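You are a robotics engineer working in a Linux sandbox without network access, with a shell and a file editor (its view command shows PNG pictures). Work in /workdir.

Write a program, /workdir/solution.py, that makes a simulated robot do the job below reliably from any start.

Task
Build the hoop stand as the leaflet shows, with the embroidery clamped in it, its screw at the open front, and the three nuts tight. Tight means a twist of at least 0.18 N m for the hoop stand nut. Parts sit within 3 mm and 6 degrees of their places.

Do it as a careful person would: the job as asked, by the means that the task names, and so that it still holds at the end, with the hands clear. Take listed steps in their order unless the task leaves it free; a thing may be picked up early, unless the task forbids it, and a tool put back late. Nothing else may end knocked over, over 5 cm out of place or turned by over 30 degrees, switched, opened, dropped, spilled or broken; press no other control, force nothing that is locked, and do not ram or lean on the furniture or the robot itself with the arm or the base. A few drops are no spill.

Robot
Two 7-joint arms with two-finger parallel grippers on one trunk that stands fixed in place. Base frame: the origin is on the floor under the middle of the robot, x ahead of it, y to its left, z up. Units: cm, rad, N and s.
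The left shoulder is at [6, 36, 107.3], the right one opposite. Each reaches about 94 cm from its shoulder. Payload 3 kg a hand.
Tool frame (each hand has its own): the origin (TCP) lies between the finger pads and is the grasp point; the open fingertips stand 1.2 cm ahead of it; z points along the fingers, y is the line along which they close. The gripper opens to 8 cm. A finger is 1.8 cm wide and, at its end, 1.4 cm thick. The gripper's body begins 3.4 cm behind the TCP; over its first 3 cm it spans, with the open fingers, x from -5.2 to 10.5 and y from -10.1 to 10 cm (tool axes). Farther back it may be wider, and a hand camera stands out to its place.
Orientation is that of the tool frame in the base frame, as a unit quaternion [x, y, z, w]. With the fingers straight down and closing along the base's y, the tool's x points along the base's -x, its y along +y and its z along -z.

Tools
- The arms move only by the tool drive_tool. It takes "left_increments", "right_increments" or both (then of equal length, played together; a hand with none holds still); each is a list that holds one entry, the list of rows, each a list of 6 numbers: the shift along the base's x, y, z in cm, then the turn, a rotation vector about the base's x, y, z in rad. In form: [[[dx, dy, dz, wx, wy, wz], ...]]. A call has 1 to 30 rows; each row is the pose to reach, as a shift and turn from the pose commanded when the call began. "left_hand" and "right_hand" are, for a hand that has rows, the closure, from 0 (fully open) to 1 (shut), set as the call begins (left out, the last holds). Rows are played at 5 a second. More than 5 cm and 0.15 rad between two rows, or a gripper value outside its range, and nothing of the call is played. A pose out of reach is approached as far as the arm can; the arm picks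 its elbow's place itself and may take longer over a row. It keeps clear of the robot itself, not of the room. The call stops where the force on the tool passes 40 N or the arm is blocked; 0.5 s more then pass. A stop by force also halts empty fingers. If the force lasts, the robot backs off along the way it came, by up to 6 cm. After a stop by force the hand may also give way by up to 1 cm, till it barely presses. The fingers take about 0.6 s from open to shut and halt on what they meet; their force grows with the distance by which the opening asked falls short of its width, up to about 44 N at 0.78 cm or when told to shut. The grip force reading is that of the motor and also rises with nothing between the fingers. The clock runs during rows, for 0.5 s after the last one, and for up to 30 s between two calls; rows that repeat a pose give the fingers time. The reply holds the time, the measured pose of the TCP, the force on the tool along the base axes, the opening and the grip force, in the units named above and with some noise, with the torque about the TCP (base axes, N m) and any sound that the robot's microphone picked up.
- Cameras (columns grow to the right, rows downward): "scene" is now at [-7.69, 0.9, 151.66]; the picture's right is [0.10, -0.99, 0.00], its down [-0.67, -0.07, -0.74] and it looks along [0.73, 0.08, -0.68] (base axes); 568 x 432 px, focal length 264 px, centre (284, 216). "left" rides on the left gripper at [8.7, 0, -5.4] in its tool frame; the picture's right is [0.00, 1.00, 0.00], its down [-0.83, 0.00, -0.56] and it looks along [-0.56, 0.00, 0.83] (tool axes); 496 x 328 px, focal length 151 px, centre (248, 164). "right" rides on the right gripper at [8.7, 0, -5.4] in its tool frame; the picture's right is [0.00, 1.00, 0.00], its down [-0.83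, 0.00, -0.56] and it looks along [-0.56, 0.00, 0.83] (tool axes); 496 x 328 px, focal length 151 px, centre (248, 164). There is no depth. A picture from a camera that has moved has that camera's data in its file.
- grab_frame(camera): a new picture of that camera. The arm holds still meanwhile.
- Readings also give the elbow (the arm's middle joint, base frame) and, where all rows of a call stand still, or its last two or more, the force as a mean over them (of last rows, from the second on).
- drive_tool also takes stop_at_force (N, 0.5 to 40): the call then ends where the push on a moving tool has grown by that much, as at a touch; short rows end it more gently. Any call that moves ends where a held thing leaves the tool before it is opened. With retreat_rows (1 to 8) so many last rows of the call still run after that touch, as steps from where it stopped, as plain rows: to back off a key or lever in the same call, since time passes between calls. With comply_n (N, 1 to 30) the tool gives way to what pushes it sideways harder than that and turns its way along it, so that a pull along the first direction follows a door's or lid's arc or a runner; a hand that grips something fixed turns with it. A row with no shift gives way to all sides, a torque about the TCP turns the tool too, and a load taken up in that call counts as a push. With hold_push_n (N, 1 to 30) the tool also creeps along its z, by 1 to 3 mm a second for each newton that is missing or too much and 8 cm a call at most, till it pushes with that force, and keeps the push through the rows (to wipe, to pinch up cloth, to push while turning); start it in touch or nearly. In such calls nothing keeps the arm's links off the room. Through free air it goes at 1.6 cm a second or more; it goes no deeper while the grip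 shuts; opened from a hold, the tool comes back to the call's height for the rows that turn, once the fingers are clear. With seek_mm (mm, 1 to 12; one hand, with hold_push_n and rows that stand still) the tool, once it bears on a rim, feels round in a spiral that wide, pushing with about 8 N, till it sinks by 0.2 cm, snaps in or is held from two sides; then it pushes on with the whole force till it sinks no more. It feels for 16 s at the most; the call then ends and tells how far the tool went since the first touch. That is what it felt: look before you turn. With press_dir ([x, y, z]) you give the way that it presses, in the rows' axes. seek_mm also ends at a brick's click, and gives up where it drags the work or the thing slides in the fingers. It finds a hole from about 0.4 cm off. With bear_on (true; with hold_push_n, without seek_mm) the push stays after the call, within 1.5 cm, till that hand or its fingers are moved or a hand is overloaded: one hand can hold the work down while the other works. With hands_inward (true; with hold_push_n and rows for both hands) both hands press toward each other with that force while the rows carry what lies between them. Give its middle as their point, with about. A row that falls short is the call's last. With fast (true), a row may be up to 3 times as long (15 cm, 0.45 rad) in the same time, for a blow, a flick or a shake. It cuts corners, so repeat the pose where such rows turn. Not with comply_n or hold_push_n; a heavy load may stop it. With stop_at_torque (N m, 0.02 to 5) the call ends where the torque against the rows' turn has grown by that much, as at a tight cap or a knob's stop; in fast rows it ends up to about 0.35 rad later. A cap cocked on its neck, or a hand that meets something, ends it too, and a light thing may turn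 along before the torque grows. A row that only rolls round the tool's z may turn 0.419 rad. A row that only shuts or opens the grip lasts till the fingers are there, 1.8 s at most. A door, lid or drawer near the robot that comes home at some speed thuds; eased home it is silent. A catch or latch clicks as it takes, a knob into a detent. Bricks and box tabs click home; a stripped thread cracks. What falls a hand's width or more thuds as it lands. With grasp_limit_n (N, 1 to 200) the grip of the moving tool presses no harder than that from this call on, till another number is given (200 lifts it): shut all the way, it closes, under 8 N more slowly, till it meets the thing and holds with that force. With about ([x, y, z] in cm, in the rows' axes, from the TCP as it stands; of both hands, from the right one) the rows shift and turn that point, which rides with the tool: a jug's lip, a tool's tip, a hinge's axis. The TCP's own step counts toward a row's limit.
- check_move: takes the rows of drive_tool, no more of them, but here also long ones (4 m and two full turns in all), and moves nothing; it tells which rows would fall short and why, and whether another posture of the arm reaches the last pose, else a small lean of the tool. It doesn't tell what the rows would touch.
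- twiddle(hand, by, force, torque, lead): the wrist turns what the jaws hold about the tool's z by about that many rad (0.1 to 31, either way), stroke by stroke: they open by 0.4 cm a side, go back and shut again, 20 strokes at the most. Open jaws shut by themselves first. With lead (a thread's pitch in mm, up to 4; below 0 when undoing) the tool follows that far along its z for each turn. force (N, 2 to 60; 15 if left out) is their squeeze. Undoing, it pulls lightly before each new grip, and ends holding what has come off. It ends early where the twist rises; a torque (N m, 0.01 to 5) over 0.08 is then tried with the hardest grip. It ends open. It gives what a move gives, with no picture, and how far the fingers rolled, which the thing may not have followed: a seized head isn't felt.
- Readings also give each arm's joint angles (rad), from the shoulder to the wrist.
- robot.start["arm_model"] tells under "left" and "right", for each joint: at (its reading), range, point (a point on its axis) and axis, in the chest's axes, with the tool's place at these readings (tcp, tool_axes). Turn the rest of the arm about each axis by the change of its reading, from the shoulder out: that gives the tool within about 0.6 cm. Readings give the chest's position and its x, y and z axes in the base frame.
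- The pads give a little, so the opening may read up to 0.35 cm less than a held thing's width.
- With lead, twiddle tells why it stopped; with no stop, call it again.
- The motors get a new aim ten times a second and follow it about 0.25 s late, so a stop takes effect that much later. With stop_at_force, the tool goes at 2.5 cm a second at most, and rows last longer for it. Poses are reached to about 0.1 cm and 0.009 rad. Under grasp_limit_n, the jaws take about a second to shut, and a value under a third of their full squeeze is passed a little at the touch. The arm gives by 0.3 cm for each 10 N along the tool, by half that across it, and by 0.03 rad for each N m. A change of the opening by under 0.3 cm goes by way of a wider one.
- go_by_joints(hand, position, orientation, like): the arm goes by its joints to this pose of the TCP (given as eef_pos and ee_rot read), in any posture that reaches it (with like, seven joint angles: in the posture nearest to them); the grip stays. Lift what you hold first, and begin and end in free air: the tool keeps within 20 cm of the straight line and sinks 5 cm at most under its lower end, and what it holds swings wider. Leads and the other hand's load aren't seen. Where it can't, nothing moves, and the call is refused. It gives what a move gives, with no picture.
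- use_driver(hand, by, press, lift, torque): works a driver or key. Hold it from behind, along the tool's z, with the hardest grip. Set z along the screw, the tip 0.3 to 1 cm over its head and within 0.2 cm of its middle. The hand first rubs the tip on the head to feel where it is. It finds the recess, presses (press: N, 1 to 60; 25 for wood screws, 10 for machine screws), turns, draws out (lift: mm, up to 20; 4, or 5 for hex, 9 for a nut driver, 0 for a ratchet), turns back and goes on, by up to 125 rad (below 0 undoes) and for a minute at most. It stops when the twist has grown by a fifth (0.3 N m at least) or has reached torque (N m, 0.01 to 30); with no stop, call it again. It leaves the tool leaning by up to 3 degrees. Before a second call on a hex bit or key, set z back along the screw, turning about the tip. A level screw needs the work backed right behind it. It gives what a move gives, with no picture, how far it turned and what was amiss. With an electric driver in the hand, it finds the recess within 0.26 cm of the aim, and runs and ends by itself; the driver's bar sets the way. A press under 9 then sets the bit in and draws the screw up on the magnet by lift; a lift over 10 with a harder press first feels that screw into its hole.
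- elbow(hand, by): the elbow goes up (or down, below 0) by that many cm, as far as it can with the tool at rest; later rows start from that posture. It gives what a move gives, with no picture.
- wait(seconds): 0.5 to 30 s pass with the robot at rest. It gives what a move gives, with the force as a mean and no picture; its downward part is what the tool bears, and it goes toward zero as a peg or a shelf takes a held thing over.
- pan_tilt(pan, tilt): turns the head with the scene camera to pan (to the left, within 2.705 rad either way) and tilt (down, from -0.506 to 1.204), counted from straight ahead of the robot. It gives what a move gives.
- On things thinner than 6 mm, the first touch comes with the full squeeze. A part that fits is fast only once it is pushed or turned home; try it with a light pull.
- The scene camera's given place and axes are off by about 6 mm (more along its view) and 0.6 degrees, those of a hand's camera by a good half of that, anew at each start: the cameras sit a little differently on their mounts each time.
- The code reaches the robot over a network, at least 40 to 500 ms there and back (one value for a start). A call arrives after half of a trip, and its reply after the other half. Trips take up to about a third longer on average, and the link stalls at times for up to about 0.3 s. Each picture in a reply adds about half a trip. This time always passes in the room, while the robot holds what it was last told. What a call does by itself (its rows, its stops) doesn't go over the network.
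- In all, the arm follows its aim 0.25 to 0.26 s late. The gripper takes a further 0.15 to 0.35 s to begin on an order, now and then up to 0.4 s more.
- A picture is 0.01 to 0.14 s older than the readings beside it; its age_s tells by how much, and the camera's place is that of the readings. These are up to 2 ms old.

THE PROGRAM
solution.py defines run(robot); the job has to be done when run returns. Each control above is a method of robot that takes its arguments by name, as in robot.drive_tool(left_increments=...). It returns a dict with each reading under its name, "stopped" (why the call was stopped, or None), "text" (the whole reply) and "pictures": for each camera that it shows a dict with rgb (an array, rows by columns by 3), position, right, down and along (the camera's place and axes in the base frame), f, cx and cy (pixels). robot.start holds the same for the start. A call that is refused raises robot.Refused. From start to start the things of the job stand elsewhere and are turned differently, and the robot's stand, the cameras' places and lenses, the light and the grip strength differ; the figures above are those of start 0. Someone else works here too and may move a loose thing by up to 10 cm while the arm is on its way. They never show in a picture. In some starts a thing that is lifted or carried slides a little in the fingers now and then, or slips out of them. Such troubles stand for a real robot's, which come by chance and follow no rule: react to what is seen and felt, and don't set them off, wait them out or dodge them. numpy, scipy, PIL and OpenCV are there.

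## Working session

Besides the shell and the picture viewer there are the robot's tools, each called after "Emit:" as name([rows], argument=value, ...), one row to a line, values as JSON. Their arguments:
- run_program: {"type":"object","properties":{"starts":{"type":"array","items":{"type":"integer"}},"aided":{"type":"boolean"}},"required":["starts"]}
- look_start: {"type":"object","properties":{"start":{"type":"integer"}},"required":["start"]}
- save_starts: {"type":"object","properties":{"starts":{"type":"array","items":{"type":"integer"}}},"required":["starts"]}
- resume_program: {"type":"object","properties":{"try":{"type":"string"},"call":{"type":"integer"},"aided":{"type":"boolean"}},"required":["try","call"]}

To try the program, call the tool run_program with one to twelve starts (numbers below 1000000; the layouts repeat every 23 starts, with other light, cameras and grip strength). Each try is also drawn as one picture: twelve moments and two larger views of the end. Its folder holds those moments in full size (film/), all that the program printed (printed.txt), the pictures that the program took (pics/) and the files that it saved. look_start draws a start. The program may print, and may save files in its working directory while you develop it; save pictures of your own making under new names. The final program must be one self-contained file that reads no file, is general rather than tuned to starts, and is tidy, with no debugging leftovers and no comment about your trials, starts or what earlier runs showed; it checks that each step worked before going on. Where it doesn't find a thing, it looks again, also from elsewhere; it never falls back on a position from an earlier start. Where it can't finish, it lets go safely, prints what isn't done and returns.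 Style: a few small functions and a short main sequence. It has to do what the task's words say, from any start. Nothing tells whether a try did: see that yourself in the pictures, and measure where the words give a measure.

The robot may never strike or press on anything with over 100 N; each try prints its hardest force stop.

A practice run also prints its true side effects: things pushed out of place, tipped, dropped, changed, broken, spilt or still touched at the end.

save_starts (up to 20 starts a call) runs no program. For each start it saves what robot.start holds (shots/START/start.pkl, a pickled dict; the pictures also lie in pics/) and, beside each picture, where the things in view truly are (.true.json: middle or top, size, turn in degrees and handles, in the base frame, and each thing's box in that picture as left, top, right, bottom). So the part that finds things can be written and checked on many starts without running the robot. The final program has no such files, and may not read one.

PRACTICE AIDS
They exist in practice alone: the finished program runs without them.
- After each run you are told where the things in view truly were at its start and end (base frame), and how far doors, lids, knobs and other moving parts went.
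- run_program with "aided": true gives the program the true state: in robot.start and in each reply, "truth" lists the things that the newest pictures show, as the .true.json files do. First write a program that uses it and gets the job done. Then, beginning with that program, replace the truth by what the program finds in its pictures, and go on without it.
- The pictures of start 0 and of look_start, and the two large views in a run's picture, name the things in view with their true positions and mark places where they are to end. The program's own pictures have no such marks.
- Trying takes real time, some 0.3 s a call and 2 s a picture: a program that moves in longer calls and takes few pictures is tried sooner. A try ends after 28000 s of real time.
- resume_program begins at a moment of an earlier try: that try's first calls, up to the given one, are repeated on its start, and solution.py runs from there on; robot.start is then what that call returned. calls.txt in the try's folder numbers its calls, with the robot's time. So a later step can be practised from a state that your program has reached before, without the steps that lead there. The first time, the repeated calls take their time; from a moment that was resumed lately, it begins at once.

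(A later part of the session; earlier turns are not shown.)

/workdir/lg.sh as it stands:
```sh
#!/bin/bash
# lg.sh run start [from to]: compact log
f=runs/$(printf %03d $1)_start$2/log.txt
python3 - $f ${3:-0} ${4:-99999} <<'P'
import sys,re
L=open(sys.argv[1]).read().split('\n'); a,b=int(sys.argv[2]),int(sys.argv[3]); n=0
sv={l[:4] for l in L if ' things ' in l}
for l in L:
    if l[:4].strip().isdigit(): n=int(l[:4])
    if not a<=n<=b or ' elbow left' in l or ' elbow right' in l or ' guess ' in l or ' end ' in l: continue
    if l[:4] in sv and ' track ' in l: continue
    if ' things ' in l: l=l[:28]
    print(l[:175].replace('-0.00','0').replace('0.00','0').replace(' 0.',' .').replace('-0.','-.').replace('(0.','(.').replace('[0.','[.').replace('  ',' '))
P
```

Emit:
run_program(starts=[230,231,233,234,236,237,239,240,242,243,244,248], aided=true)

```text
start 230: the program ran to its end; ended at 1453 s after 630 calls; force stops 0; side effects: none; picture: runs/033_start230/film.png
truly, at the start (base frame, cm): hoop stand base middle [83.2, 2.8, 76.0], turned -90.0 degrees; walnut leg middle [64.8, 36.2, 81.6], turned -90.0 degrees; walnut leg middle [64.8, 31.2, 81.6], turned -90.0 degrees; walnut leg middle [64.9, 26.2, 81.6], turned -90.0 degrees; hoop seat ring middle [80.3, 36.1, 76.2], turned 80.0 degrees; beaded embroidery hoop middle [81.8, -22.2, 75.7], turned -90.0 degrees; walnut clamp disc middle [64.9, 19.5, 76.0], turned -90.0 degrees; walnut clamp disc middle [64.9, 12.9, 76.0], turned -90.0 degrees; walnut clamp disc middle [65.0, 6.3, 76.0], turned -90.0 degrees; brass spool pin middle [65.1, -16.5, 78.1], turned -90.0 degrees; purple nylon reel middle [62.9, -25.9, 76.9], turned 176.0 degrees; brass spool pin middle [65.1, -20.5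, 78.1], turned -90.0 degrees; blue nylon reel middle [69.0, -19.5, 76.9], turned 101.0 degrees; hoop stand nut middle [65.0, -0.1, 75.7], turned -90.0 degrees; hoop stand nut middle [65.0, -5.7, 75.7], turned -90.0 degrees; hoop stand nut middle [63.2, -13.2, 75.7], turned -124.0 degrees
truly, at the end (base frame, cm): hoop stand base middle [77.0, 3.6, 76.0], turned -90.0 degrees; walnut leg middle [70.5, 11.2, 82.3], turned -89.0 degrees; walnut leg middle [70.5, -4.1, 82.3], turned -90.0 degrees; walnut leg middle [83.7, 3.5, 82.3], turned 180.0 degrees; hoop seat ring middle [74.5, 4.4, 86.2], turned 30.0 degrees; beaded embroidery hoop middle [74.6, 3.5, 86.6], turned -90.0 degrees; walnut clamp disc middle [70.5, -4.1, 87.8], turned -105.0 degrees; walnut clamp disc middle [83.8, 3.5, 87.8], turned -60.0 degrees; brass spool pin middle [65.1, -16.5, 78.1], turned -90.0 degrees; purple nylon reel middle [62.9, -25.9, 76.9], turned 176.0 degrees; brass spool pin middle [65.1, -20.5, 78.1], turned -90.0 degrees; blue nylon reel middle [69.0, -19.5, 76.9], turned 101.0 degrees; hoop stand nut middle [68.7, -25.5, 75.7], turned -120.0 degrees; hoop stand nut middle [65.0, -5.7, 75.7], turned -90.0 degrees; hoop stand nut middle [63.2, -13.3, 75.7], turned -124.0 degrees
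ain: no disc is in sight and within reach
Looking again: no disc is in sight and within reach
Looking again: no disc is in sight and within reach
Looking again: no disc is in sight and within reach
Not done: a disc is not built in; a nut is not built in; a nut is not built in; a nut is not built in

start 231: the program ran to its end; ended at 1750 s after 761 calls; force stops 0; side effects: none; picture: runs/033_start231/film.png
truly, at the start (base frame, cm): hoop stand base middle [83.7, -7.5, 76.0], turned -90.0 degrees; walnut leg middle [65.5, 26.0, 81.6], turned -90.0 degrees; walnut leg middle [65.5, 21.0, 81.6], turned -90.0 degrees; walnut leg middle [65.5, 16.0, 81.6], turned -90.0 degrees; hoop seat ring middle [81.5, 18.0, 77.0], turned -90.0 degrees; beaded embroidery hoop middle [82.2, -32.5, 75.7], turned -90.0 degrees; walnut clamp disc middle [65.5, 9.3, 76.0], turned -90.0 degrees; walnut clamp disc middle [65.5, 2.7, 76.0], turned -90.0 degrees; walnut clamp disc middle [65.5, -3.9, 76.0], turned -90.0 degrees; brass spool pin middle [65.5, -26.7, 78.1], turned -90.0 degrees; purple nylon reel middle [69.5, -35.9, 76.9], turned -114.0 degrees; brass spool pin middle [65.5, -30.7, 78.1], turned -90.0 degrees; blue nylon reel middle [70.9, -18.2, 76.9], turned 29.0 degrees; hoop stand nut middle [65.5, -10.3, 75.7], turned -90.0 degrees; hoop stand nut middle [65.5, -15.9, 75.7], turned -90.0 degrees; hoop stand nut middle [65.5, -21.5, 75.7], turned -90.0 degrees
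truly, at the end (base frame, cm): hoop stand base middle [78.3, -7.3, 76.0], turned -90.0 degrees; walnut leg middle [71.8, -14.8, 82.3], turned -90.0 degrees; walnut leg middle [71.8, 0.3, 82.3], turned -90.0 degrees; walnut leg middle [85.0, -7.3, 82.3], turned -90.0 degrees; hoop seat ring middle [77.2, -7.2, 86.2], turned -90.0 degrees; beaded embroidery hoop middle [75.8, -7.3, 86.6], turned -90.0 degrees; walnut clamp disc middle [71.9, -14.9, 87.8], turned -150.0 degrees; walnut clamp disc middle [85.1, -7.3, 87.8], turned -106.0 degrees; walnut clamp disc middle [71.8, 0.3, 87.8], turned -76.0 degrees; brass spool pin middle [65.5, -26.7, 78.1], turned -90.0 degrees; purple nylon reel middle [69.5, -35.9, 76.9], turned -114.0 degrees; brass spool pin middle [65.5, -30.7, 78.1], turned -90.0 degrees; blue nylon reel middle [71.5, -25.7, 76.9], turned 28.0 degrees; hoop stand nut middle [85.0, -7.3, 89.5], turned -90.0 degrees; hoop stand nut middle [71.8, 0.3, 89.5], turned -104.0 degrees; hoop stand nut middle [68.4, -23.7, 76.3], turned -110.0 degrees
e(camera=self.name)["pictures"][self.name]
              ~~~~~~~~~~~~~~~~~~~~~^^^^^^^^^^^^^^^^^^
  File "solution.py", line 1569, in call
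    if s.last["t"] > CAP or s.n > 2400: raise TimeoutError('dev cap')
                                        ^^^^^^^^^^^^^^^^^^^^^^^^^^^^^
TimeoutError: dev cap

start 233: the program ran to its end; ended at 1750 s after 766 calls; force stops 0; side effects: none; picture: runs/033_start233/film.png
truly, at the start (base frame, cm): hoop stand base middle [83.7, -7.5, 76.0], turned -90.0 degrees; walnut leg middle [65.5, 26.0, 81.6], turned -90.0 degrees; walnut leg middle [65.5, 21.0, 81.6], turned -90.0 degrees; walnut leg middle [65.5, 16.0, 81.6], turned -90.0 degrees; hoop seat ring middle [81.5, 18.0, 77.0], turned -90.0 degrees; beaded embroidery hoop middle [82.2, -32.5, 75.7], turned -90.0 degrees; walnut clamp disc middle [65.5, 9.3, 76.0], turned -90.0 degrees; walnut clamp disc middle [65.5, 2.7, 76.0], turned -90.0 degrees; walnut clamp disc middle [65.5, -3.9, 76.0], turned -90.0 degrees; brass spool pin middle [65.5, -26.7, 78.1], turned -90.0 degrees; purple nylon reel middle [60.1, -17.2, 76.9], turned -119.0 degrees; brass spool pin middle [65.5, -30.7, 78.1], turned -90.0 degrees; blue nylon reel middle [65.8, -45.1, 76.9], turned 38.0 degrees; hoop stand nut middle [65.5, -10.3, 75.7], turned -90.0 degrees; hoop stand nut middle [65.5, -15.9, 75.7], turned -90.0 degrees; hoop stand nut middle [65.5, -21.5, 75.7], turned -90.0 degrees
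truly, at the end (base frame, cm): hoop stand base middle [77.8, -4.8, 76.0], turned -92.0 degrees; walnut leg middle [71.7, 3.1, 82.3], turned -91.0 degrees; walnut leg middle [84.5, -5.1, 82.3], turned -2.0 degrees; walnut leg middle [61.1, 16.4, 76.0], turned -151.0 degrees; hoop seat ring middle [81.5, 18.0, 77.0], turned -90.0 degrees; beaded embroidery hoop middle [82.2, -32.5, 75.7], turned -90.0 degrees; walnut clamp disc middle [65.5, 9.2, 76.0], turned -82.0 degrees; walnut clamp disc middle [65.5, 2.7, 76.0], turned -90.0 degrees; walnut clamp disc middle [65.5, -3.9, 76.0], turned -90.0 degrees; brass spool pin middle [84.9, 3.9, 78.6], turned -55.0 degrees; purple nylon reel middle [84.9, 3.9, 78.9], turned -7.0 degrees; brass spool pin middle [84.1, -14.0, 78.7], turned 42.0 degrees; blue nylon reel middle [84.1, -14.0, 78.9], turned 66.0 degrees; hoop stand nut middle [65.5, -10.3, 75.7], turned -90.0 degrees; hoop stand nut middle [65.5, -15.9, 75.7], turned -90.0 degrees; hoop stand nut middle [65.5, -21.5, 75.7], turned -90.0 degrees
poses), **options))
                        ~~~~~~~~~~~~~~~~~~~~~^^^^^^^^^^^^^^^^^^^^^^^^^^^^^^^
  File "solution.py", line 1569, in call
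    if s.last["t"] > CAP or s.n > 2400: raise TimeoutError('dev cap')
                                        ^^^^^^^^^^^^^^^^^^^^^^^^^^^^^
TimeoutError: dev cap

start 234: the program ran to its end; ended at 1483 s after 663 calls; force stops 0; side effects: none; picture: runs/033_start234/film.png
truly, at the start (base frame, cm): hoop stand base middle [83.7, 2.5, 76.0], turned -90.0 degrees; walnut leg middle [65.5, 36.0, 81.6], turned -90.0 degrees; walnut leg middle [65.5, 31.0, 81.6], turned -90.0 degrees; walnut leg middle [65.5, 26.0, 81.6], turned -90.0 degrees; hoop seat ring middle [78.4, 37.7, 76.6], turned -82.0 degrees; beaded embroidery hoop middle [83.1, -24.0, 75.7], turned 92.0 degrees; walnut clamp disc middle [65.5, 19.3, 76.0], turned -90.0 degrees; walnut clamp disc middle [65.5, 12.7, 76.0], turned -90.0 degrees; walnut clamp disc middle [65.5, 6.1, 76.0], turned -90.0 degrees; brass spool pin middle [65.5, -16.7, 78.1], turned -90.0 degrees; purple nylon reel middle [71.2, 0.1, 76.9], turned -28.0 degrees; brass spool pin middle [65.5, -20.7, 78.1], turned -90.0 degrees; blue nylon reel middle [78.0, -35.9, 76.9], turned -150.0 degrees; hoop stand nut middle [65.5, -0.3, 75.7], turned -90.0 degrees; hoop stand nut middle [65.5, -5.9, 75.7], turned -90.0 degrees; hoop stand nut middle [65.5, -11.5, 75.7], turned -90.0 degrees
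truly, at the end (base frame, cm): hoop stand base middle [77.4, 4.7, 76.0], turned -91.0 degrees; walnut leg middle [71.0, 12.4, 82.3], turned -91.0 degrees; walnut leg middle [70.8, -2.8, 82.3], turned -91.0 degrees; walnut leg middle [84.1, 4.7, 82.3], turned 179.0 degrees; hoop seat ring middle [76.3, 4.8, 86.2], turned -91.0 degrees; beaded embroidery hoop middle [74.6, 4.8, 86.6], turned -90.0 degrees; walnut clamp disc middle [71.0, 12.3, 87.8], turned -90.0 degrees; walnut clamp disc middle [70.8, -2.8, 87.8], turned -121.0 degrees; walnut clamp disc middle [84.1, 4.7, 87.8], turned -90.0 degrees; brass spool pin middle [65.5, -16.7, 78.1], turned -90.0 degrees; purple nylon reel middle [71.3, -15.6, 76.9], turned -41.0 degrees; brass spool pin middle [65.5, -20.7, 78.1], turned -90.0 degrees; blue nylon reel middle [78.0, -35.9, 76.9], turned -150.0 degrees; hoop stand nut middle [71.0, 12.4, 89.5], turned -147.0 degrees; hoop stand nut middle [84.1, 4.7, 89.5], turned -136.0 degrees; hoop stand nut middle [70.8, -2.8, 89.5], turned -132.0 degrees
 from where it was
Looking again: a part has slipped out of the fingers
Looking again: a part has slipped out of the fingers
Looking again: a part has slipped out of the fingers
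Looking again: a part has slipped out of the fingers
Not done: a nut is not tight; a nut is not tight; a nut is not tight

start 236: the program ran to its end; ended at 1362 s after 607 calls; force stops 0; side effects: none; picture: runs/033_start236/film.png
truly, at the start (base frame, cm): hoop stand base middle [83.7, 2.5, 76.0], turned -90.0 degrees; walnut leg middle [65.5, 36.0, 81.6], turned -90.0 degrees; walnut leg middle [65.5, 31.0, 81.6], turned -90.0 degrees; walnut leg middle [65.5, 26.0, 81.6], turned -90.0 degrees; hoop seat ring middle [79.1, 38.4, 76.6], turned 160.0 degrees; beaded embroidery hoop middle [82.2, -22.5, 75.7], turned -90.0 degrees; walnut clamp disc middle [65.5, 19.3, 76.0], turned -90.0 degrees; walnut clamp disc middle [65.5, 12.7, 76.0], turned -90.0 degrees; walnut clamp disc middle [65.5, 6.1, 76.0], turned -90.0 degrees; brass spool pin middle [65.5, -16.7, 78.1], turned -90.0 degrees; purple nylon reel middle [73.2, -34.5, 76.9], turned 78.0 degrees; brass spool pin middle [65.5, -20.7, 78.1], turned -90.0 degrees; blue nylon reel middle [70.1, 0.0, 76.9], turned 83.0 degrees; hoop stand nut middle [65.5, -0.3, 75.7], turned -90.0 degrees; hoop stand nut middle [65.5, -5.9, 75.7], turned -90.0 degrees; hoop stand nut middle [65.5, -11.5, 75.7], turned -90.0 degrees
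truly, at the end (base frame, cm): hoop stand base middle [77.6, 4.8, 76.0], turned -91.0 degrees; walnut leg middle [71.3, 12.6, 82.3], turned -91.0 degrees; walnut leg middle [70.9, -2.7, 82.3], turned -91.0 degrees; walnut leg middle [84.3, 4.7, 82.3], turned 179.0 degrees; hoop seat ring middle [75.0, 4.0, 86.2], turned 149.0 degrees; beaded embroidery hoop middle [75.1, 4.8, 86.6], turned -91.0 degrees; walnut clamp disc middle [71.0, -2.7, 87.8], turned -93.0 degrees; walnut clamp disc middle [84.3, 4.6, 87.8], turned 13.0 degrees; walnut clamp disc middle [71.4, 12.5, 87.8], turned -106.0 degrees; brass spool pin middle [65.5, -16.7, 78.1], turned -90.0 degrees; purple nylon reel middle [73.2, -34.5, 76.9], turned 78.0 degrees; brass spool pin middle [65.5, -20.7, 78.1], turned -90.0 degrees; blue nylon reel middle [71.4, -15.7, 76.9], turned 68.0 degrees; hoop stand nut middle [84.3, 4.7, 89.5], turned 171.0 degrees; hoop stand nut middle [70.9, -2.7, 89.5], turned -136.0 degrees; hoop stand nut middle [71.3, 12.6, 89.5], turned -166.0 degrees
Looking again: a part has slipped out of the fingers
Looking again: the nut has gone from where it was
Looking again: a part has slipped out of the fingers
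Looking again: a part has slipped out of the fingers
Not done: a nut is not tight; a nut is not tight; a nut is not tight

start 237: the program ran to its end; ended at 1126 s after 486 calls; force stops 0; side effects: none; picture: runs/033_start237/film.png
truly, at the start (base frame, cm): hoop stand base middle [79.8, -9.6, 76.0], turned -98.0 degrees; walnut leg middle [65.5, 26.0, 81.6], turned -90.0 degrees; walnut leg middle [65.5, 21.0, 81.6], turned -90.0 degrees; walnut leg middle [65.5, 16.0, 81.6], turned -90.0 degrees; hoop seat ring middle [78.7, 14.2, 77.0], turned 0.0 degrees; beaded embroidery hoop middle [82.2, -32.5, 75.7], turned -90.0 degrees; walnut clamp disc middle [65.5, 9.3, 76.0], turned -90.0 degrees; walnut clamp disc middle [65.5, 2.7, 76.0], turned -90.0 degrees; walnut clamp disc middle [65.5, -3.9, 76.0], turned -90.0 degrees; brass spool pin middle [65.5, -26.7, 78.1], turned -90.0 degrees; purple nylon reel middle [61.4, -44.7, 76.9], turned -58.0 degrees; brass spool pin middle [65.5, -30.7, 78.1], turned -90.0 degrees; blue nylon reel middle [66.4, -48.6, 75.9], turned 135.0 degrees; hoop stand nut middle [64.0, -8.8, 75.7], turned -26.0 degrees; hoop stand nut middle [65.5, -15.9, 75.7], turned -90.0 degrees; hoop stand nut middle [65.5, -21.5, 75.7], turned -90.0 degrees
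truly, at the end (base frame, cm): hoop stand base middle [79.8, -9.6, 76.0], turned -98.0 degrees; walnut leg middle [72.3, -16.2, 82.3], turned -98.0 degrees; walnut leg middle [74.4, -1.2, 82.3], turned -98.0 degrees; walnut leg middle [86.4, -10.5, 82.3], turned -98.0 degrees; hoop seat ring middle [77.3, -8.4, 86.2], turned 22.0 degrees; beaded embroidery hoop middle [77.1, -9.4, 86.6], turned -98.0 degrees; walnut clamp disc middle [72.4, -16.3, 87.8], turned -113.0 degrees; walnut clamp disc middle [74.4, -1.1, 87.8], turned -98.0 degrees; walnut clamp disc middle [86.4, -10.5, 87.8], turned -90.0 degrees; brass spool pin middle [65.5, -26.7, 78.1], turned -90.0 degrees; purple nylon reel middle [61.4, -44.7, 76.9], turned -59.0 degrees; brass spool pin middle [65.5, -30.7, 78.1], turned -90.0 degrees; blue nylon reel middle [66.4, -48.6, 75.9], turned 135.0 degrees; hoop stand nut middle [86.4, -10.5, 89.5], turned -34.0 degrees; hoop stand nut middle [74.9, 27.0, 76.3], turned 157.0 degrees; hoop stand nut middle [65.5, -21.6, 75.7], turned -91.0 degrees
in sight and within reach
Looking again: no nut is in sight and within reach
Looking again: no nut is in sight and within reach
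Looking again: no nut is in sight and within reach
At the end: the left hand did not get through
Not done: a nut is not built in; a nut is not built in; a nut is not tight

start 239: the program ran to its end; ended at 1638 s after 735 calls; force stops 0; side effects: none; picture: runs/033_start239/film.png
truly, at the start (base frame, cm): hoop stand base middle [83.7, -2.5, 76.0], turned -90.0 degrees; walnut leg middle [65.5, 31.0, 81.6], turned -90.0 degrees; walnut leg middle [65.5, 26.0, 81.6], turned -90.0 degrees; walnut leg middle [65.5, 21.0, 81.6], turned -90.0 degrees; hoop seat ring middle [81.4, 31.5, 76.2], turned -1.0 degrees; beaded embroidery hoop middle [83.1, -25.3, 75.7], turned -89.0 degrees; walnut clamp disc middle [65.5, 14.3, 76.0], turned -90.0 degrees; walnut clamp disc middle [65.5, 7.7, 76.0], turned -90.0 degrees; walnut clamp disc middle [65.5, 1.1, 76.0], turned -90.0 degrees; brass spool pin middle [65.5, -21.7, 78.1], turned -90.0 degrees; purple nylon reel middle [57.7, -28.2, 75.9], turned 26.0 degrees; brass spool pin middle [65.5, -25.7, 78.1], turned -90.0 degrees; blue nylon reel middle [70.1, -45.4, 75.9], turned 140.0 degrees; hoop stand nut middle [64.7, -3.6, 75.7], turned 23.0 degrees; hoop stand nut middle [65.5, -10.9, 75.7], turned -90.0 degrees; hoop stand nut middle [65.5, -16.5, 75.7], turned -90.0 degrees
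truly, at the end (base frame, cm): hoop stand base middle [77.5, -4.7, 76.0], turned -90.0 degrees; walnut leg middle [71.0, -12.3, 82.3], turned -90.0 degrees; walnut leg middle [71.0, 2.9, 82.3], turned -90.0 degrees; walnut leg middle [84.2, -4.7, 82.3], turned -90.0 degrees; hoop seat ring middle [75.0, -3.8, 86.2], turned 30.0 degrees; beaded embroidery hoop middle [74.8, -4.6, 86.6], turned -90.0 degrees; walnut clamp disc middle [84.3, -4.6, 87.8], turned -60.0 degrees; walnut clamp disc middle [93.9, -0.9, 75.7], turned 60.0 degrees; walnut clamp disc middle [71.0, 2.9, 87.8], turned -75.0 degrees; brass spool pin middle [65.5, -21.7, 78.1], turned -90.0 degrees; purple nylon reel middle [57.7, -28.2, 75.9], turned 26.0 degrees; brass spool pin middle [65.5, -25.7, 78.1], turned -90.0 degrees; blue nylon reel middle [70.1, -45.4, 75.9], turned 140.0 degrees; hoop stand nut middle [72.2, 15.2, 75.7], turned -23.0 degrees; hoop stand nut middle [65.5, -10.9, 75.7], turned -90.0 degrees; hoop stand nut middle [65.5, -16.5, 75.7], turned -90.0 degrees
 again: the disc is not to be seen where it was
Looking again: the fingers missed the disc
Looking again: no disc is in sight and within reach
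Looking again: the disc is not to be seen where it was
Not done: a disc is not built in; a nut is not built in; a nut is not built in; a nut is not built in

start 240: the program ran to its end; ended at 1397 s after 573 calls; force stops 0; side effects: none; picture: runs/033_start240/film.png
truly, at the start (base frame, cm): hoop stand base middle [83.7, -2.5, 76.0], turned -90.0 degrees; walnut leg middle [65.5, 31.0, 81.6], turned -90.0 degrees; walnut leg middle [65.5, 26.0, 81.6], turned -90.0 degrees; walnut leg middle [65.5, 21.0, 81.6], turned -90.0 degrees; hoop seat ring middle [80.2, 31.6, 76.5], turned -93.0 degrees; beaded embroidery hoop middle [82.2, -27.5, 75.7], turned -90.0 degrees; walnut clamp disc middle [65.5, 14.3, 76.0], turned -90.0 degrees; walnut clamp disc middle [65.5, 7.7, 76.0], turned -90.0 degrees; walnut clamp disc middle [65.5, 1.1, 76.0], turned -90.0 degrees; brass spool pin middle [65.5, -21.7, 78.1], turned -90.0 degrees; purple nylon reel middle [82.2, -39.7, 76.9], turned 48.0 degrees; brass spool pin middle [65.5, -25.7, 78.1], turned -90.0 degrees; blue nylon reel middle [57.5, -18.4, 75.9], turned -85.0 degrees; hoop stand nut middle [65.5, -5.3, 75.7], turned -90.0 degrees; hoop stand nut middle [65.5, -10.9, 75.7], turned -90.0 degrees; hoop stand nut middle [63.7, -15.5, 75.7], turned -4.0 degrees
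truly, at the end (base frame, cm): hoop stand base middle [77.5, -4.6, 76.0], turned -90.0 degrees; walnut leg middle [71.1, -12.3, 82.3], turned -89.0 degrees; walnut leg middle [71.0, 3.0, 82.3], turned -90.0 degrees; walnut leg middle [84.2, -4.6, 82.3], turned -90.0 degrees; hoop seat ring middle [74.9, -5.5, 86.2], turned 150.0 degrees; beaded embroidery hoop middle [74.8, -4.5, 86.6], turned -89.0 degrees; walnut clamp disc middle [71.0, -12.3, 87.8], turned -135.0 degrees; walnut clamp disc middle [71.1, 3.0, 87.8], turned -90.0 degrees; walnut clamp disc middle [84.3, -4.5, 87.8], turned -29.0 degrees; brass spool pin middle [65.5, -21.7, 78.1], turned -90.0 degrees; purple nylon reel middle [82.2, -39.7, 76.9], turned 48.0 degrees; brass spool pin middle [65.5, -25.7, 78.1], turned -90.0 degrees; blue nylon reel middle [57.5, -18.4, 75.9], turned -85.0 degrees; hoop stand nut middle [71.1, -12.3, 89.5], turned 92.0 degrees; hoop stand nut middle [71.0, 3.0, 89.5], turned -149.0 degrees; hoop stand nut middle [84.2, -4.6, 89.5], turned 27.0 degrees
Looking again: a part has slipped out of the fingers
Looking again: a part has slipped out of the fingers
Looking again: a part has slipped out of the fingers
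Not done: a nut is not tight; a nut is not tight; a nut is not tight

start 242: the program ran to its end; ended at 1349 s after 545 calls; force stops 0; side effects: none; picture: runs/033_start242/film.png
truly, at the start (base frame, cm): hoop stand base middle [79.4, 15.4, 76.0], turned 80.0 degrees; walnut leg middle [65.5, 46.0, 81.6], turned -90.0 degrees; walnut leg middle [65.5, 41.0, 81.6], turned -90.0 degrees; walnut leg middle [65.5, 36.0, 81.6], turned -90.0 degrees; hoop seat ring middle [79.9, 46.0, 76.5], turned 25.0 degrees; beaded embroidery hoop middle [81.6, -10.7, 75.7], turned -98.0 degrees; walnut clamp disc middle [65.5, 29.3, 76.0], turned -90.0 degrees; walnut clamp disc middle [65.5, 22.7, 76.0], turned -90.0 degrees; walnut clamp disc middle [65.5, 16.1, 76.0], turned -90.0 degrees; brass spool pin middle [65.5, -6.7, 78.1], turned -90.0 degrees; purple nylon reel middle [64.6, -18.5, 76.9], turned 129.0 degrees; brass spool pin middle [65.5, -10.7, 78.1], turned -90.0 degrees; blue nylon reel middle [76.9, -29.9, 75.3], turned 9.0 degrees; hoop stand nut middle [65.5, 9.7, 75.7], turned -90.0 degrees; hoop stand nut middle [65.5, 4.1, 75.7], turned -90.0 degrees; hoop stand nut middle [65.5, -1.5, 75.7], turned -90.0 degrees
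truly, at the end (base frame, cm): hoop stand base middle [79.4, 15.4, 76.0], turned 81.0 degrees; walnut leg middle [87.1, 21.9, 82.3], turned -99.0 degrees; walnut leg middle [72.8, 16.6, 82.3], turned -100.0 degrees; walnut leg middle [84.6, 6.9, 82.3], turned -100.0 degrees; hoop seat ring middle [79.9, 46.0, 76.5], turned 25.0 degrees; beaded embroidery hoop middle [81.6, -10.7, 75.7], turned -98.0 degrees; walnut clamp disc middle [65.5, 29.3, 76.0], turned -90.0 degrees; walnut clamp disc middle [65.5, 22.7, 76.0], turned -90.0 degrees; walnut clamp disc middle [65.5, 16.1, 76.0], turned -90.0 degrees; purple nylon reel middle [71.3, 7.8, 78.9], turned 151.0 degrees; brass spool pin middle [71.3, 7.7, 78.6], turned -81.0 degrees; blue nylon reel middle [74.4, 25.4, 78.9], turned -113.0 degrees; hoop stand nut middle [65.5, 9.7, 75.7], turned -90.0 degrees; hoop stand nut middle [65.5, 4.1, 75.7], turned -90.0 degrees; hoop stand nut middle [65.5, -1.5, 75.7], turned -90.0 degrees; green bead board middle [76.0, 12.5, 75.2], turned -90.0 degrees
t has slipped out of the fingers
Looking again: a part has slipped out of the fingers
Looking again: the blue reel is not to be seen where it was
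Looking again: a part has slipped out of the fingers
Looking again: a part has slipped out of the fingers
The hoop stand is built and its nuts are tight.

start 243: the program ran to its end; ended at 1214 s after 548 calls; force stops 0; side effects: none; picture: runs/033_start243/film.png
truly, at the start (base frame, cm): hoop stand base middle [83.7, 7.5, 76.0], turned -90.0 degrees; walnut leg middle [65.5, 41.0, 81.6], turned -90.0 degrees; walnut leg middle [65.5, 36.0, 81.6], turned -90.0 degrees; walnut leg middle [65.5, 31.0, 81.6], turned -90.0 degrees; hoop seat ring middle [79.3, 43.2, 76.2], turned -5.0 degrees; beaded embroidery hoop middle [82.2, -17.5, 75.7], turned -90.0 degrees; walnut clamp disc middle [65.5, 24.3, 76.0], turned -90.0 degrees; walnut clamp disc middle [65.5, 17.7, 76.0], turned -90.0 degrees; walnut clamp disc middle [65.5, 11.1, 76.0], turned -90.0 degrees; brass spool pin middle [65.5, -11.7, 78.1], turned -90.0 degrees; purple nylon reel middle [70.3, -10.4, 76.9], turned 20.0 degrees; brass spool pin middle [65.5, -15.7, 78.1], turned -90.0 degrees; blue nylon reel middle [80.5, -6.8, 76.9], turned 126.0 degrees; hoop stand nut middle [65.5, 4.7, 75.7], turned -90.0 degrees; hoop stand nut middle [65.5, -0.9, 75.7], turned -90.0 degrees; hoop stand nut middle [65.5, -6.5, 75.7], turned -90.0 degrees
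truly, at the end (base frame, cm): hoop stand base middle [77.5, 6.3, 76.0], turned -90.0 degrees; walnut leg middle [65.5, 41.0, 81.6], turned -90.0 degrees; walnut leg middle [65.5, 36.0, 81.6], turned -90.0 degrees; walnut leg middle [65.5, 31.0, 81.6], turned -90.0 degrees; hoop seat ring middle [79.3, 43.2, 76.2], turned -5.0 degrees; beaded embroidery hoop middle [82.2, -17.5, 75.7], turned -90.0 degrees; walnut clamp disc middle [65.5, 24.3, 76.0], turned -90.0 degrees; walnut clamp disc middle [65.5, 17.7, 76.0], turned -90.0 degrees; walnut clamp disc middle [65.5, 11.1, 76.0], turned -90.0 degrees; brass spool pin middle [84.3, 15.4, 78.6], turned -62.0 degrees; purple nylon reel middle [78.7, 6.2, 78.9], turned 29.0 degrees; brass spool pin middle [84.3, -2.6, 78.6], turned -90.0 degrees; blue nylon reel middle [80.5, -6.8, 76.9], turned 126.0 degrees; hoop stand nut middle [65.5, 4.7, 75.7], turned -90.0 degrees; hoop stand nut middle [65.5, -0.9, 75.7], turned -90.0 degrees; hoop stand nut middle [65.5, -6.5, 75.7], turned -90.0 degrees
no purple reel is in sight and within reach
Looking again: no purple reel is in sight and within reach
Looking again: no purple reel is in sight and within reach
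Not done: a purple reel is not built in; a blue reel is not built in; a leg is not built in; a leg is not built in; a leg is not built in

start 244: the program ran to its end; ended at 1751 s after 823 calls; force stops 0; side effects: none; picture: runs/033_start244/film.png
truly, at the start (base frame, cm): hoop stand base middle [88.7, -7.5, 76.0], turned -90.0 degrees; walnut leg middle [70.5, 26.0, 81.6], turned -90.0 degrees; walnut leg middle [70.5, 21.0, 81.6], turned -90.0 degrees; walnut leg middle [70.5, 16.0, 81.6], turned -90.0 degrees; hoop seat ring middle [84.1, 22.2, 77.0], turned -94.0 degrees; beaded embroidery hoop middle [87.2, -32.5, 75.7], turned -90.0 degrees; walnut clamp disc middle [70.5, 9.3, 76.0], turned -90.0 degrees; walnut clamp disc middle [70.5, 2.7, 76.0], turned -90.0 degrees; walnut clamp disc middle [70.5, -3.9, 76.0], turned -90.0 degrees; brass spool pin middle [70.5, -26.7, 78.1], turned -90.0 degrees; purple nylon reel middle [77.1, -11.2, 76.9], turned 82.0 degrees; brass spool pin middle [70.5, -30.7, 78.1], turned -90.0 degrees; blue nylon reel middle [65.8, -36.6, 76.9], turned 52.0 degrees; hoop stand nut middle [70.5, -10.3, 75.7], turned -90.0 degrees; hoop stand nut middle [70.5, -15.9, 75.7], turned -90.0 degrees; hoop stand nut middle [70.5, -21.5, 75.7], turned -90.0 degrees
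truly, at the end (base frame, cm): hoop stand base middle [82.4, -12.9, 76.0], turned -91.0 degrees; walnut leg middle [76.1, -5.2, 82.3], turned -91.0 degrees; walnut leg middle [89.1, -13.0, 82.3], turned -91.0 degrees; walnut leg middle [95.0, -18.3, 76.8], turned 48.0 degrees; hoop seat ring middle [84.1, 22.3, 77.0], turned -94.0 degrees; beaded embroidery hoop middle [87.2, -32.5, 75.7], turned -90.0 degrees; walnut clamp disc middle [70.5, 9.3, 76.0], turned -90.0 degrees; walnut clamp disc middle [70.5, 2.7, 76.0], turned -90.0 degrees; walnut clamp disc middle [73.8, -36.2, 75.4], turned -105.0 degrees; brass spool pin middle [70.5, -26.7, 78.1], turned -90.0 degrees; purple nylon reel middle [67.4, -7.7, 76.9], turned 97.0 degrees; brass spool pin middle [70.5, -30.7, 78.1], turned -90.0 degrees; blue nylon reel middle [65.8, -36.6, 76.9], turned 52.0 degrees; hoop stand nut middle [76.4, 7.2, 75.7], turned -91.0 degrees; hoop stand nut middle [74.3, -42.8, 75.7], turned -106.0 degrees; hoop stand nut middle [68.3, -41.9, 75.7], turned -150.0 degrees
e(camera=self.name)["pictures"][self.name]
              ~~~~~~~~~~~~~~~~~~~~~^^^^^^^^^^^^^^^^^^
  File "solution.py", line 1569, in call
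    if s.last["t"] > CAP or s.n > 2400: raise TimeoutError('dev cap')
                                        ^^^^^^^^^^^^^^^^^^^^^^^^^^^^^
TimeoutError: dev cap

start 248: the program ran to its end; ended at 1741 s after 779 calls; force stops 0; side effects: none; picture: runs/033_start248/film.png
truly, at the start (base frame, cm): hoop stand base middle [83.7, 2.5, 76.0], turned -90.0 degrees; walnut leg middle [65.5, 36.0, 81.6], turned -90.0 degrees; walnut leg middle [65.5, 31.0, 81.6], turned -90.0 degrees; walnut leg middle [65.5, 26.0, 81.6], turned -90.0 degrees; hoop seat ring middle [80.2, 33.5, 76.2], turned 101.0 degrees; beaded embroidery hoop middle [82.2, -22.5, 75.7], turned -90.0 degrees; walnut clamp disc middle [65.5, 19.3, 76.0], turned -90.0 degrees; walnut clamp disc middle [65.5, 12.7, 76.0], turned -90.0 degrees; walnut clamp disc middle [65.5, 6.1, 76.0], turned -90.0 degrees; brass spool pin middle [65.5, -16.7, 78.1], turned -90.0 degrees; purple nylon reel middle [63.6, -24.2, 76.9], turned 64.0 degrees; brass spool pin middle [65.5, -20.7, 78.1], turned -90.0 degrees; blue nylon reel middle [68.9, -22.5, 76.9], turned 131.0 degrees; hoop stand nut middle [65.5, -0.3, 75.7], turned -90.0 degrees; hoop stand nut middle [65.5, -5.9, 75.7], turned -90.0 degrees; hoop stand nut middle [65.5, -11.5, 75.7], turned -90.0 degrees
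truly, at the end (base frame, cm): hoop stand base middle [77.6, 4.3, 76.0], turned -91.0 degrees; walnut leg middle [71.2, 12.0, 82.3], turned -90.0 degrees; walnut leg middle [70.9, -3.2, 82.3], turned -91.0 degrees; walnut leg middle [84.3, 4.2, 82.3], turned 179.0 degrees; hoop seat ring middle [75.0, 3.5, 86.2], turned 149.0 degrees; beaded embroidery hoop middle [75.0, 4.2, 86.6], turned -91.0 degrees; walnut clamp disc middle [71.2, 12.0, 87.8], turned -91.0 degrees; walnut clamp disc middle [71.0, -3.2, 87.8], turned -16.0 degrees; walnut clamp disc middle [84.2, 4.3, 87.8], turned 61.0 degrees; brass spool pin middle [65.5, -16.7, 78.1], turned -90.0 degrees; purple nylon reel middle [63.6, -24.2, 76.9], turned 64.0 degrees; brass spool pin middle [65.5, -20.7, 78.1], turned -90.0 degrees; blue nylon reel middle [68.9, -22.5, 76.9], turned 131.0 degrees; hoop stand nut middle [84.3, 4.2, 89.5], turned 104.0 degrees; hoop stand nut middle [70.9, -3.2, 89.5], turned -127.0 degrees; hoop stand nut middle [71.2, 12.0, 89.5], turned -151.0 degrees
d out of the fingers
Looking again: the nut is not to be seen where it was
Looking again: a part has slipped out of the fingers
Looking again: the nut has gone from where it was
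Looking again: a part has slipped out of the fingers
Not done: a nut is not tight; a nut is not tight; a nut is not tight
```

```bash
cd /workdir; for s in 230 231 233 234 236 237 239 240 242 243 244 248; do echo "== $s $(stat -c %y runs/033_start$s/log.txt | cut -c12-16): $(grep -E '^[A-Z]| DROP ' runs/033_start$s/log.txt | sed 's/Looking again: //; s/.*DROP/DROP/; s/a part has slipped out of the fingers/slip/; s/ is in sight and within reach//; s/ where it was//' | cut -c1-34 | uniq -c | tr -s ' ' | sed 's/^ 1 //' | tr '\n' ';')"; done; ./lg.sh 33 243 | grep -A22 "DROP purple" | cut -c1-140; grep "guess purple" runs/033_start243/log.txt | sed -n 8,14p | cut -c1-130
```

```text
== 230 08:54: DROP disc [69.2 9.93 94.41 0.08;slip; 8 no disc;Not done: a disc is not built in; ;
== 231 08:59: DROP disc [63.5 -2.63 90.62 -0.53;slip;DROP nut [ 64.47 -16.44 85.9 0; 3 slip;DROP nut [71.96 -0.64 93.01 0.51 ;slip;the nut has gone from;no nut;Traceback (most recent call last):;TimeoutError: dev cap;
== 233 09:03: DROP pin [80.13 -2.64 85.26 -0.15 ;slip;DROP pin [ 71.84 -24.34 86.54 0;slip;DROP purple reel [71.43 -6.09 86.2;slip;DROP leg [65.24 13.61 92.9 0.53 ;slip;the leg is not to be seen;slip;DROP leg [70.43 6.92 91.12 -0.3 ;slip; 2 the right hand did not get through; 2 no leg;Traceback (most recent call last):;TimeoutError: dev cap;
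== 234 08:57: the purple reel has gone from;DROP disc [63.75 12.71 85.33 -0. ; 2 slip;DROP nut [62.33 -0.23 86. -0. ;slip;DROP nut [ 65.55 -11.56 90.84 1;slip;Not done: a nut is not tight; a nu;
== 236 08:55: DROP disc [76.22 7.85 92.79 -0.01;slip;the nut has gone from;DROP nut [63.18 -0.24 85.93 -0. ;slip;DROP nut [64.98 -6.93 83.75 1.05 ;slip;Not done: a nut is not tight; a nu;
== 237 10:47: DROP disc [67.35 -6.06 92.58 0.42;slip;DROP nut [ 64.3 -17.06 86.05 0;slip;the left hand did not get through; 7 no nut;At the end: the left hand did not ;Not done: a nut is not built in; a;
== 239 08:56: DROP disc [83.67 -4.18 92.74 -0.02;slip; 3 the disc has gone from;no disc;the disc has gone from;the disc is not to be seen;the fingers missed the disc;no disc;the disc is not to be seen;Not done: a disc is not built in; ;
== 240 08:53: DROP disc [72.94 -1.41 94.44 0.01;slip;DROP nut [74.44 16.18 83.04 1.05 ;slip;DROP nut [ 62.62 -29.63 92.74 0;slip;Not done: a nut is not tight; a nu;
== 242 08:59: DROP pin [72.61 18.82 85.08 -0.24 ;slip;DROP pin [66.26 -8.81 87.23 -0.75 ;slip;DROP purple reel [ 64.93 -15.87 8;slip;the blue reel is not to be seen;DROP leg [69.82 27.4 96.7 0.6 ;slip;DROP leg [81.04 27.1 91.37 -0.12 ;slip;The hoop stand is built and its nu;
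== 243 08:51: DROP pin [72.45 -0.45 86.47 -0.58 ;slip;DROP pin [74.69 -9.8 86.92 0.78 ;slip;DROP purple reel [78.75 6.14 86.4;slip; 7 no purple reel;Not done: a purple reel is not bui;
== 244 09:05: the leg does not go into its place;the leg is not in its place; 7 no leg;Traceback (most recent call last):;TimeoutError: dev cap;
== 248 09:02: DROP disc [81.14 13.55 92.82 -0.52;slip;DROP nut [63.29 -0.27 85.92 0. ; 2 slip;the nut is not to be seen;slip;the nut has gone from;DROP nut [64.49 -6.38 87.21 0.52 ;slip;Not done: a nut is not tight; a nu;
 231  529s p63 DROP purple reel [78.75 6.14 86.43 -.36 -.3 -. ]
Looking again: a part has slipped out of the fingers
 275  610s p77 things 17 bo
 275  610s p77 step purple reel [6.70 9.00 2.00] -----------
Looking again: no purple reel is in sight and within reach
 319  706s p91 things 17 bo
 319  706s p91 step purple reel [6.70 9.00 2.00] -----------
Looking again: no purple reel is in sight and within reach
 363  800s p105 things 17 b
 363  800s p105 step purple reel [6.70 9.00 2.00] -----------
Looking again: no purple reel is in sight and within reach
 407  896s p119 things 17 b
 407  896s p119 step purple reel [6.70 9.00 2.00] -----------
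Looking again: no purple reel is in sight and within reach
 453  994s p133 things 17 b
 453  994s p133 step purple reel [6.70 9.00 2.00] -----------
Looking again: no purple reel is in sight and within reach
 497 1091s p147 things 17 b
 497 1091s p147 step purple reel [6.70 9.00 2.00] -----------
Looking again: no purple reel is in sight and within reach
 543 1190s p161 things 17 b
 543 1190s p161 step purple reel [6.70 9.00 2.00] -----------
Looking again: no purple reel is in sight and within reach
 319   706s p91 guess purple reel [78.77 6.25 75.00] moved 0.00 sup 0.64  err(0.07 0.05 -2.00 y0 t0)
 363   800s p105 guess purple reel [78.72 6.09 75.00] moved 0.00 sup 0.40  err(0.02 -0.11 -2.00 y0 t0)
 363   800s p105 guess purple reel [84.03 15.39 77.00] moved 0.00 sup 0.00  err(5.33 9.19 0.00 y0 t0)
 363   800s p105 guess purple reel [78.77 6.26 75.00] moved 0.00 sup 0.58  err(0.07 0.06 -2.00 y0 t0)
 407   896s p119 guess purple reel [78.69 6.10 75.00] moved 0.00 sup 0.31  err(-0.01 -0.10 -2.00 y0 t0)
 407   896s p119 guess purple reel [84.16 15.65 77.00] moved 0.00 sup 0.01  err(5.46 9.45 0.00 y0 t0)
 407   896s p119 guess purple reel [78.79 6.23 75.00] moved 0.00 sup 0.55  err(0.09 0.03 -2.00 y0 t0)
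```

```bash
cd /workdir; ./lg.sh 33 237 | grep -v " track " | grep -A40 "DROP nut" | tail -32 | cut -c1-150; head -c 600 runs/033_start237/calls.txt
```

```text
 326  668s p95 plan left [64.87 -16.50 76.69 -3.40 .75 0] [60.70 -15.19 76.49 -.56 -.49 .59] .68
 326  668s p95 plan right [64.87 -16.50 76.69 2.88 .75 0] [67.07 -40.10 76.49 .48 -.49 .59] .42
 326  668s p95 plan left [64.87 -16.50 76.69 -3.40 .75 0] [60.70 -15.19 76.49 -.56 -.49 .59] .68
 326  668s p95 plan right [63.99 -8.80 76.77 .52 -.45 0] [86.44 -10.51 90.57 .39 -.45 0] 1.81
 334  714s p96 held gripped nut w 2.5 err(-.04 .05 -.04 y0 t0) elbow [ 31. -26. 125.] settle 
 336  717s p97 held lifted nut w 2.5 err(.01 .04 0 y0 t0) elbow [ 28. -27. 130.] settle 
 342  728s p99 down nut [.11 .02 .11] f [-.5 -.4 .9] w 2.5 TRUE-rel(.10 .02 .22 y-0 t-0) 
 345  733s p99 down nut [.02 .05 -.04] f [ .1 .7 -.4] w 2.5 TRUE-rel(.04 .04 .02 y-0 t-0) 
 348  738s p100 placed nut seen [.02 .05 0] TRUE-rel(-.06 .04 .02 y-0 t-0)
 350  742s p101 step nut [-6.47 7.62 13.80] -----------
 350  742s p101 plan left [64.87 -16.50 76.69 -3.40 .75 0] [61.70 -12.18 76.49 -.57 -.49 .59] .68
 350  742s p101 plan right [64.87 -16.50 76.69 2.88 .75 0] [67.07 -40.10 76.49 .48 -.49 .59] .42
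 350  742s p101 plan left [64.87 -16.50 76.69 -3.40 .75 0] [75.06 27.59 76.49 -2.40 -.49 .59] .44
 350  742s p101 plan left [74.29 25.76 76.87 -1.97 .52 0] [74.32 -.54 90.48 -1.45 -1.05 0] 1.68
 361  791s p102 held gripped nut w 2.43 err(-.05 -.01 -.04 y0 t-0) elbow [ 32. 18. 115.] settle 
 363  794s p103 held lifted nut w 2.43 err(.01 -.02 -.01 y0 t-0) elbow [ 30. 19. 121.] settle 
 370  812s p104 down nut [.05 0 .11] f [.4 .2 . ] w 2.43 TRUE-rel(-.07 .03 .13 y-0 t0) 
 386  816s p118 things 17 b
 386  816s p118 plan right [65.50 -21.54 76.62 1.31 -.15 0] [74.39 -1.14 90.42 .39 -.15 0] 1.91
Looking again: the left hand did not get through
 400  816s p132 things 17 b
 400  816s p132 step nut [-6.47 7.62 13.80] -----------
 400  816s p132 plan right [65.87 -21.28 76.70 -.26 -.60 0] [61.31 -10.40 76.49 1.43 .61 -.64] .84
 400  816s p132 plan right [65.87 -21.28 76.70 -.26 -.60 0] [61.31 -10.40 76.49 1.43 .61 -.64] .84
 400  816s p132 plan right [65.87 -21.28 76.70 -.26 -.60 0] [61.31 -10.40 76.49 1.43 .61 -.64] .84
 400  816s p132 plan right [65.87 -21.28 76.70 -.26 -.60 0] [61.31 -10.40 76.49 1.43 .61 -.64] .84
Looking again: no nut is in sight and within reach
 414  816s p146 things 17 b
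 414  816s p146 step nut [-6.47 7.62 13.80] -----------
 414  816s p146 plan right [65.86 -21.28 76.70 -.26 -.60 0] [61.31 -10.40 76.49 1.43 .61 -.64] .84
 414  816s p146 plan right [65.86 -21.28 76.70 -.26 -.60 0] [61.31 -10.40 76.49 1.43 .61 -.64] .84
 414  816s p146 plan right [65.86 -21.28 76.70 -.26 -.60 0] [61.31 -10.40 76.49 1.43 .61 -.64] .84
1 1.1 s wait
2 2.2 s wait
3 5.6 s drive_tool
4 8.0 s drive_tool
5 8.1 s grab_frame
6 8.2 s grab_frame
7 11.8 s drive_tool
8 11.9 s grab_frame
9 14.4 s drive_tool
10 16.8 s drive_tool
11 16.9 s grab_frame
12 19.6 s drive_tool
13 22.1 s drive_tool
14 22.2 s grab_frame
15 24.9 s drive_tool
16 27.5 s drive_tool
17 28.8 s elbow
18 28.9 s grab_frame
19 31.6 s drive_tool
20 34.2 s drive_tool
21 34.3 s grab_frame
22 38.2 s drive_tool
23 38.3 s grab_frame
24 41.3 s drive_tool
25 41.4 s grab_frame
26 45.2 s drive_tool
27 47.8 s drive_tool
28 50.2 s drive_tool
29 53.5 s drive_tool
30 53.6 s grab_frame
31
```

```bash
cd /workdir; ./lg.sh 33 244 | grep -B75 -A12 "does not go into" | awk 'NR<16 || NR>72' | cut -c1-165; echo; ./lg.sh 33 244 | grep -E "step leg| plan |hold leg|held" | tail -12 | cut -c1-175
```

```text
 164  408s p38 over leg [0 .18 3.84] f [.7 .3 .4] w .45 TRUE-rel(-.13 .02 3.88 y10 t1) 
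 166  414s p38 down leg [.07 .01 1.25] f [ .8 -.2 .1] w .45 TRUE-rel(-.11 -.19 1.27 y11 t2) 
 168  418s p38 over leg [-.11 -.11 1.75] f [.4 .4 .5] w .45 TRUE-rel(-.33 -.28 1.77 y10 t2) 
 169  421s p38 down leg [.09 -.09 1.25] f [-.1 -.9 -.1] w .45 TRUE-rel(-.07 -.26 1.27 y10 t2) 
 171  423s p38 over leg [.01 .02 1.74] f [ .1 -.8 -.6] w .45 TRUE-rel(-.23 -.18 1.77 y11 t2) 
 172  426s p38 down leg [.02 .04 1.26] f [.2 . .6] w .45 TRUE-rel(-.33 -.18 1.27 y11 t2) 
 174  428s p38 over leg [.05 -.09 1.64] f [ .3 .2 -.2] w .45 TRUE-rel(-.23 -.28 1.67 y11 t2) 
 175  430s p38 down leg [.08 .01 1.25] f [-.3 .2 .8] w .45 TRUE-rel(-.28 -.19 1.28 y11 t3) 
 177  433s p38 over leg [-.20 .16 1.74] f [ .4 .4 -1.1] w .45 TRUE-rel(-.53 -.08 1.77 y11 t3) 
 178  435s p38 down leg [-.09 .06 1.24] f [-.3 -.3 .3] w .45 TRUE-rel(-.48 -.27 1.27 y11 t4) 
 180  438s p38 over leg [-.12 -.11 1.82] f [-.3 .6 .1] w .45 TRUE-rel(-.53 -.38 1.88 y11 t4) 
 181  440s p38 down leg [.03 -.06 1.27] f [.4 .1 .8] w .45 TRUE-rel(-.33 -.29 1.28 y11 t4) 
 183  443s p38 over leg [.15 .12 1.77] f [-.1 .9 .4] w .45 TRUE-rel(-.33 -.18 1.88 y12 t4) 
 184  445s p38 down leg [.11 -.10 1.23] f [ .2 -.6 .6] w .45 TRUE-rel(-.44 -.36 1.27 y12 t5) 
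 186  448s p38 over leg [-.23 .06 1.81] f [ .  .1 -1.1] w .45 TRUE-rel(-.73 -.18 1.88 y11 t4) 
 270  593s p38 over leg [-.28 .35 1.85] f [ 1.1 .5 -.3] w .45 TRUE-rel(-1.63 -.38 1.97 y15 t13) 
 271  596s p38 down leg [.07 -.03 1.08] f [-.5 -.4 .4] w .45 TRUE-rel(-1.31 -.73 1.27 y15 t14) 
 272  598s p38 down leg [-.06 -.03 1.08] f [ . -.1 1.6] w .45 TRUE-rel(-1.41 -.83 1.27 y15 t14) 
Looking again: the leg does not go into its place
 277  608s p39 hold leg sup .41 -> .65 shift [.06 -.02 .09] rot [-.07 9.02 .04] old err(1.32 .77 -.19 y-15 t-14) new err(.38 .23 -.22 y-16 t-5)
 278  610s p39 over leg [.06 .18 3.83] f [ .5 . -.6] w .45 TRUE-rel(-.44 -.22 3.97 y14 t5) 
 280  616s p39 down leg [.04 .14 1.06] f [-1.1 .6 .8] w .45 TRUE-rel(-.54 -.22 1.17 y14 t5) 
 281  618s p39 down leg [.06 .10 1.08] f [-.6 .9 .1] w .45 TRUE-rel(-.54 -.32 1.17 y14 t5) 
 283  621s p39 over leg [.02 -.27 3.85] f [ . -.3 . ] w .45 TRUE-rel(-.54 -.52 3.97 y14 t6) 
 285  628s p39 down leg [.05 .08 1.06] f [.4 .2 .2] w .45 TRUE-rel(-.55 -.30 1.17 y15 t5) 
 286  629s p39 down leg [.05 .10 1.06] f [. .3 .3] w .45 TRUE-rel(-.55 -.30 1.17 y14 t5) 
 288  632s p39 over leg [-.10 -.04 3.93] f [ .5 -.5 -.1] w .45 TRUE-rel(-.64 -.42 4.07 y14 t6) 
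 290  639s p39 down leg [.01 0 1.05] f [ .2 -.8 1. ] w .45 TRUE-rel(-.52 -.42 1.17 y15 t6) 
 291  640s p39 down leg [.02 .06 1.03] f [.1 .7 .1] w .45 TRUE-rel(-.52 -.32 1.17 y15 t6) 
 293  644s p39 over leg [-.18 .08 1.79] f [-.1 -.2 -.3] w .45 TRUE-rel(-.74 -.42 1.97 y14 t6) 
 294  647s p39 down leg [.04 .12 1.09] f [.3 1. .3] w .45 TRUE-rel(-.58 -.39 1.27 y15 t6) 

 774 1639s p152 plan left [70.51 2.62 76.65 -.52 0 0] [70.51 2.62 91.65 -.52 0 0] 2.00
 774 1639s p152 plan right [68.30 -41.94 76.50 -.79 0 0] [68.30 -41.94 91.50 0 0 0] 1.98
 774 1639s p152 plan right [74.29 -42.84 76.50 0 0 0] [74.29 -42.84 91.50 0 0 0] 1.99
 774 1639s p152 plan left [76.40 7.10 76.50 -.52 0 0] [76.40 7.10 91.50 -.26 0 0] 1.99
 774 1639s p152 step leg [-6.47 -7.62 .70] -----------
 819 1730s p166 plan right [73.76 -36.30 76.40 -.26 0 0] [73.76 -36.30 91.40 0 0 0] 1.88
 819 1730s p166 plan left [70.52 9.24 76.65 -.79 0 0] [70.52 9.24 91.65 -.52 0 0] 1.98
 819 1730s p166 plan left [70.52 2.63 76.65 -.52 0 0] [70.52 2.63 91.65 -.52 0 0] 2.00
 819 1730s p166 plan right [74.31 -42.84 76.50 0 0 0] [74.31 -42.84 91.50 0 0 0] 1.99
 819 1730s p166 plan right [68.33 -41.95 76.50 -.79 0 0] [68.33 -41.95 91.50 0 0 0] 1.98
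 819 1730s p166 plan left [76.43 7.11 76.50 -.52 0 0] [76.43 7.11 91.50 -.26 0 0] 1.99
 819 1730s p166 step leg [-6.47 -7.62 .70] -----------
```

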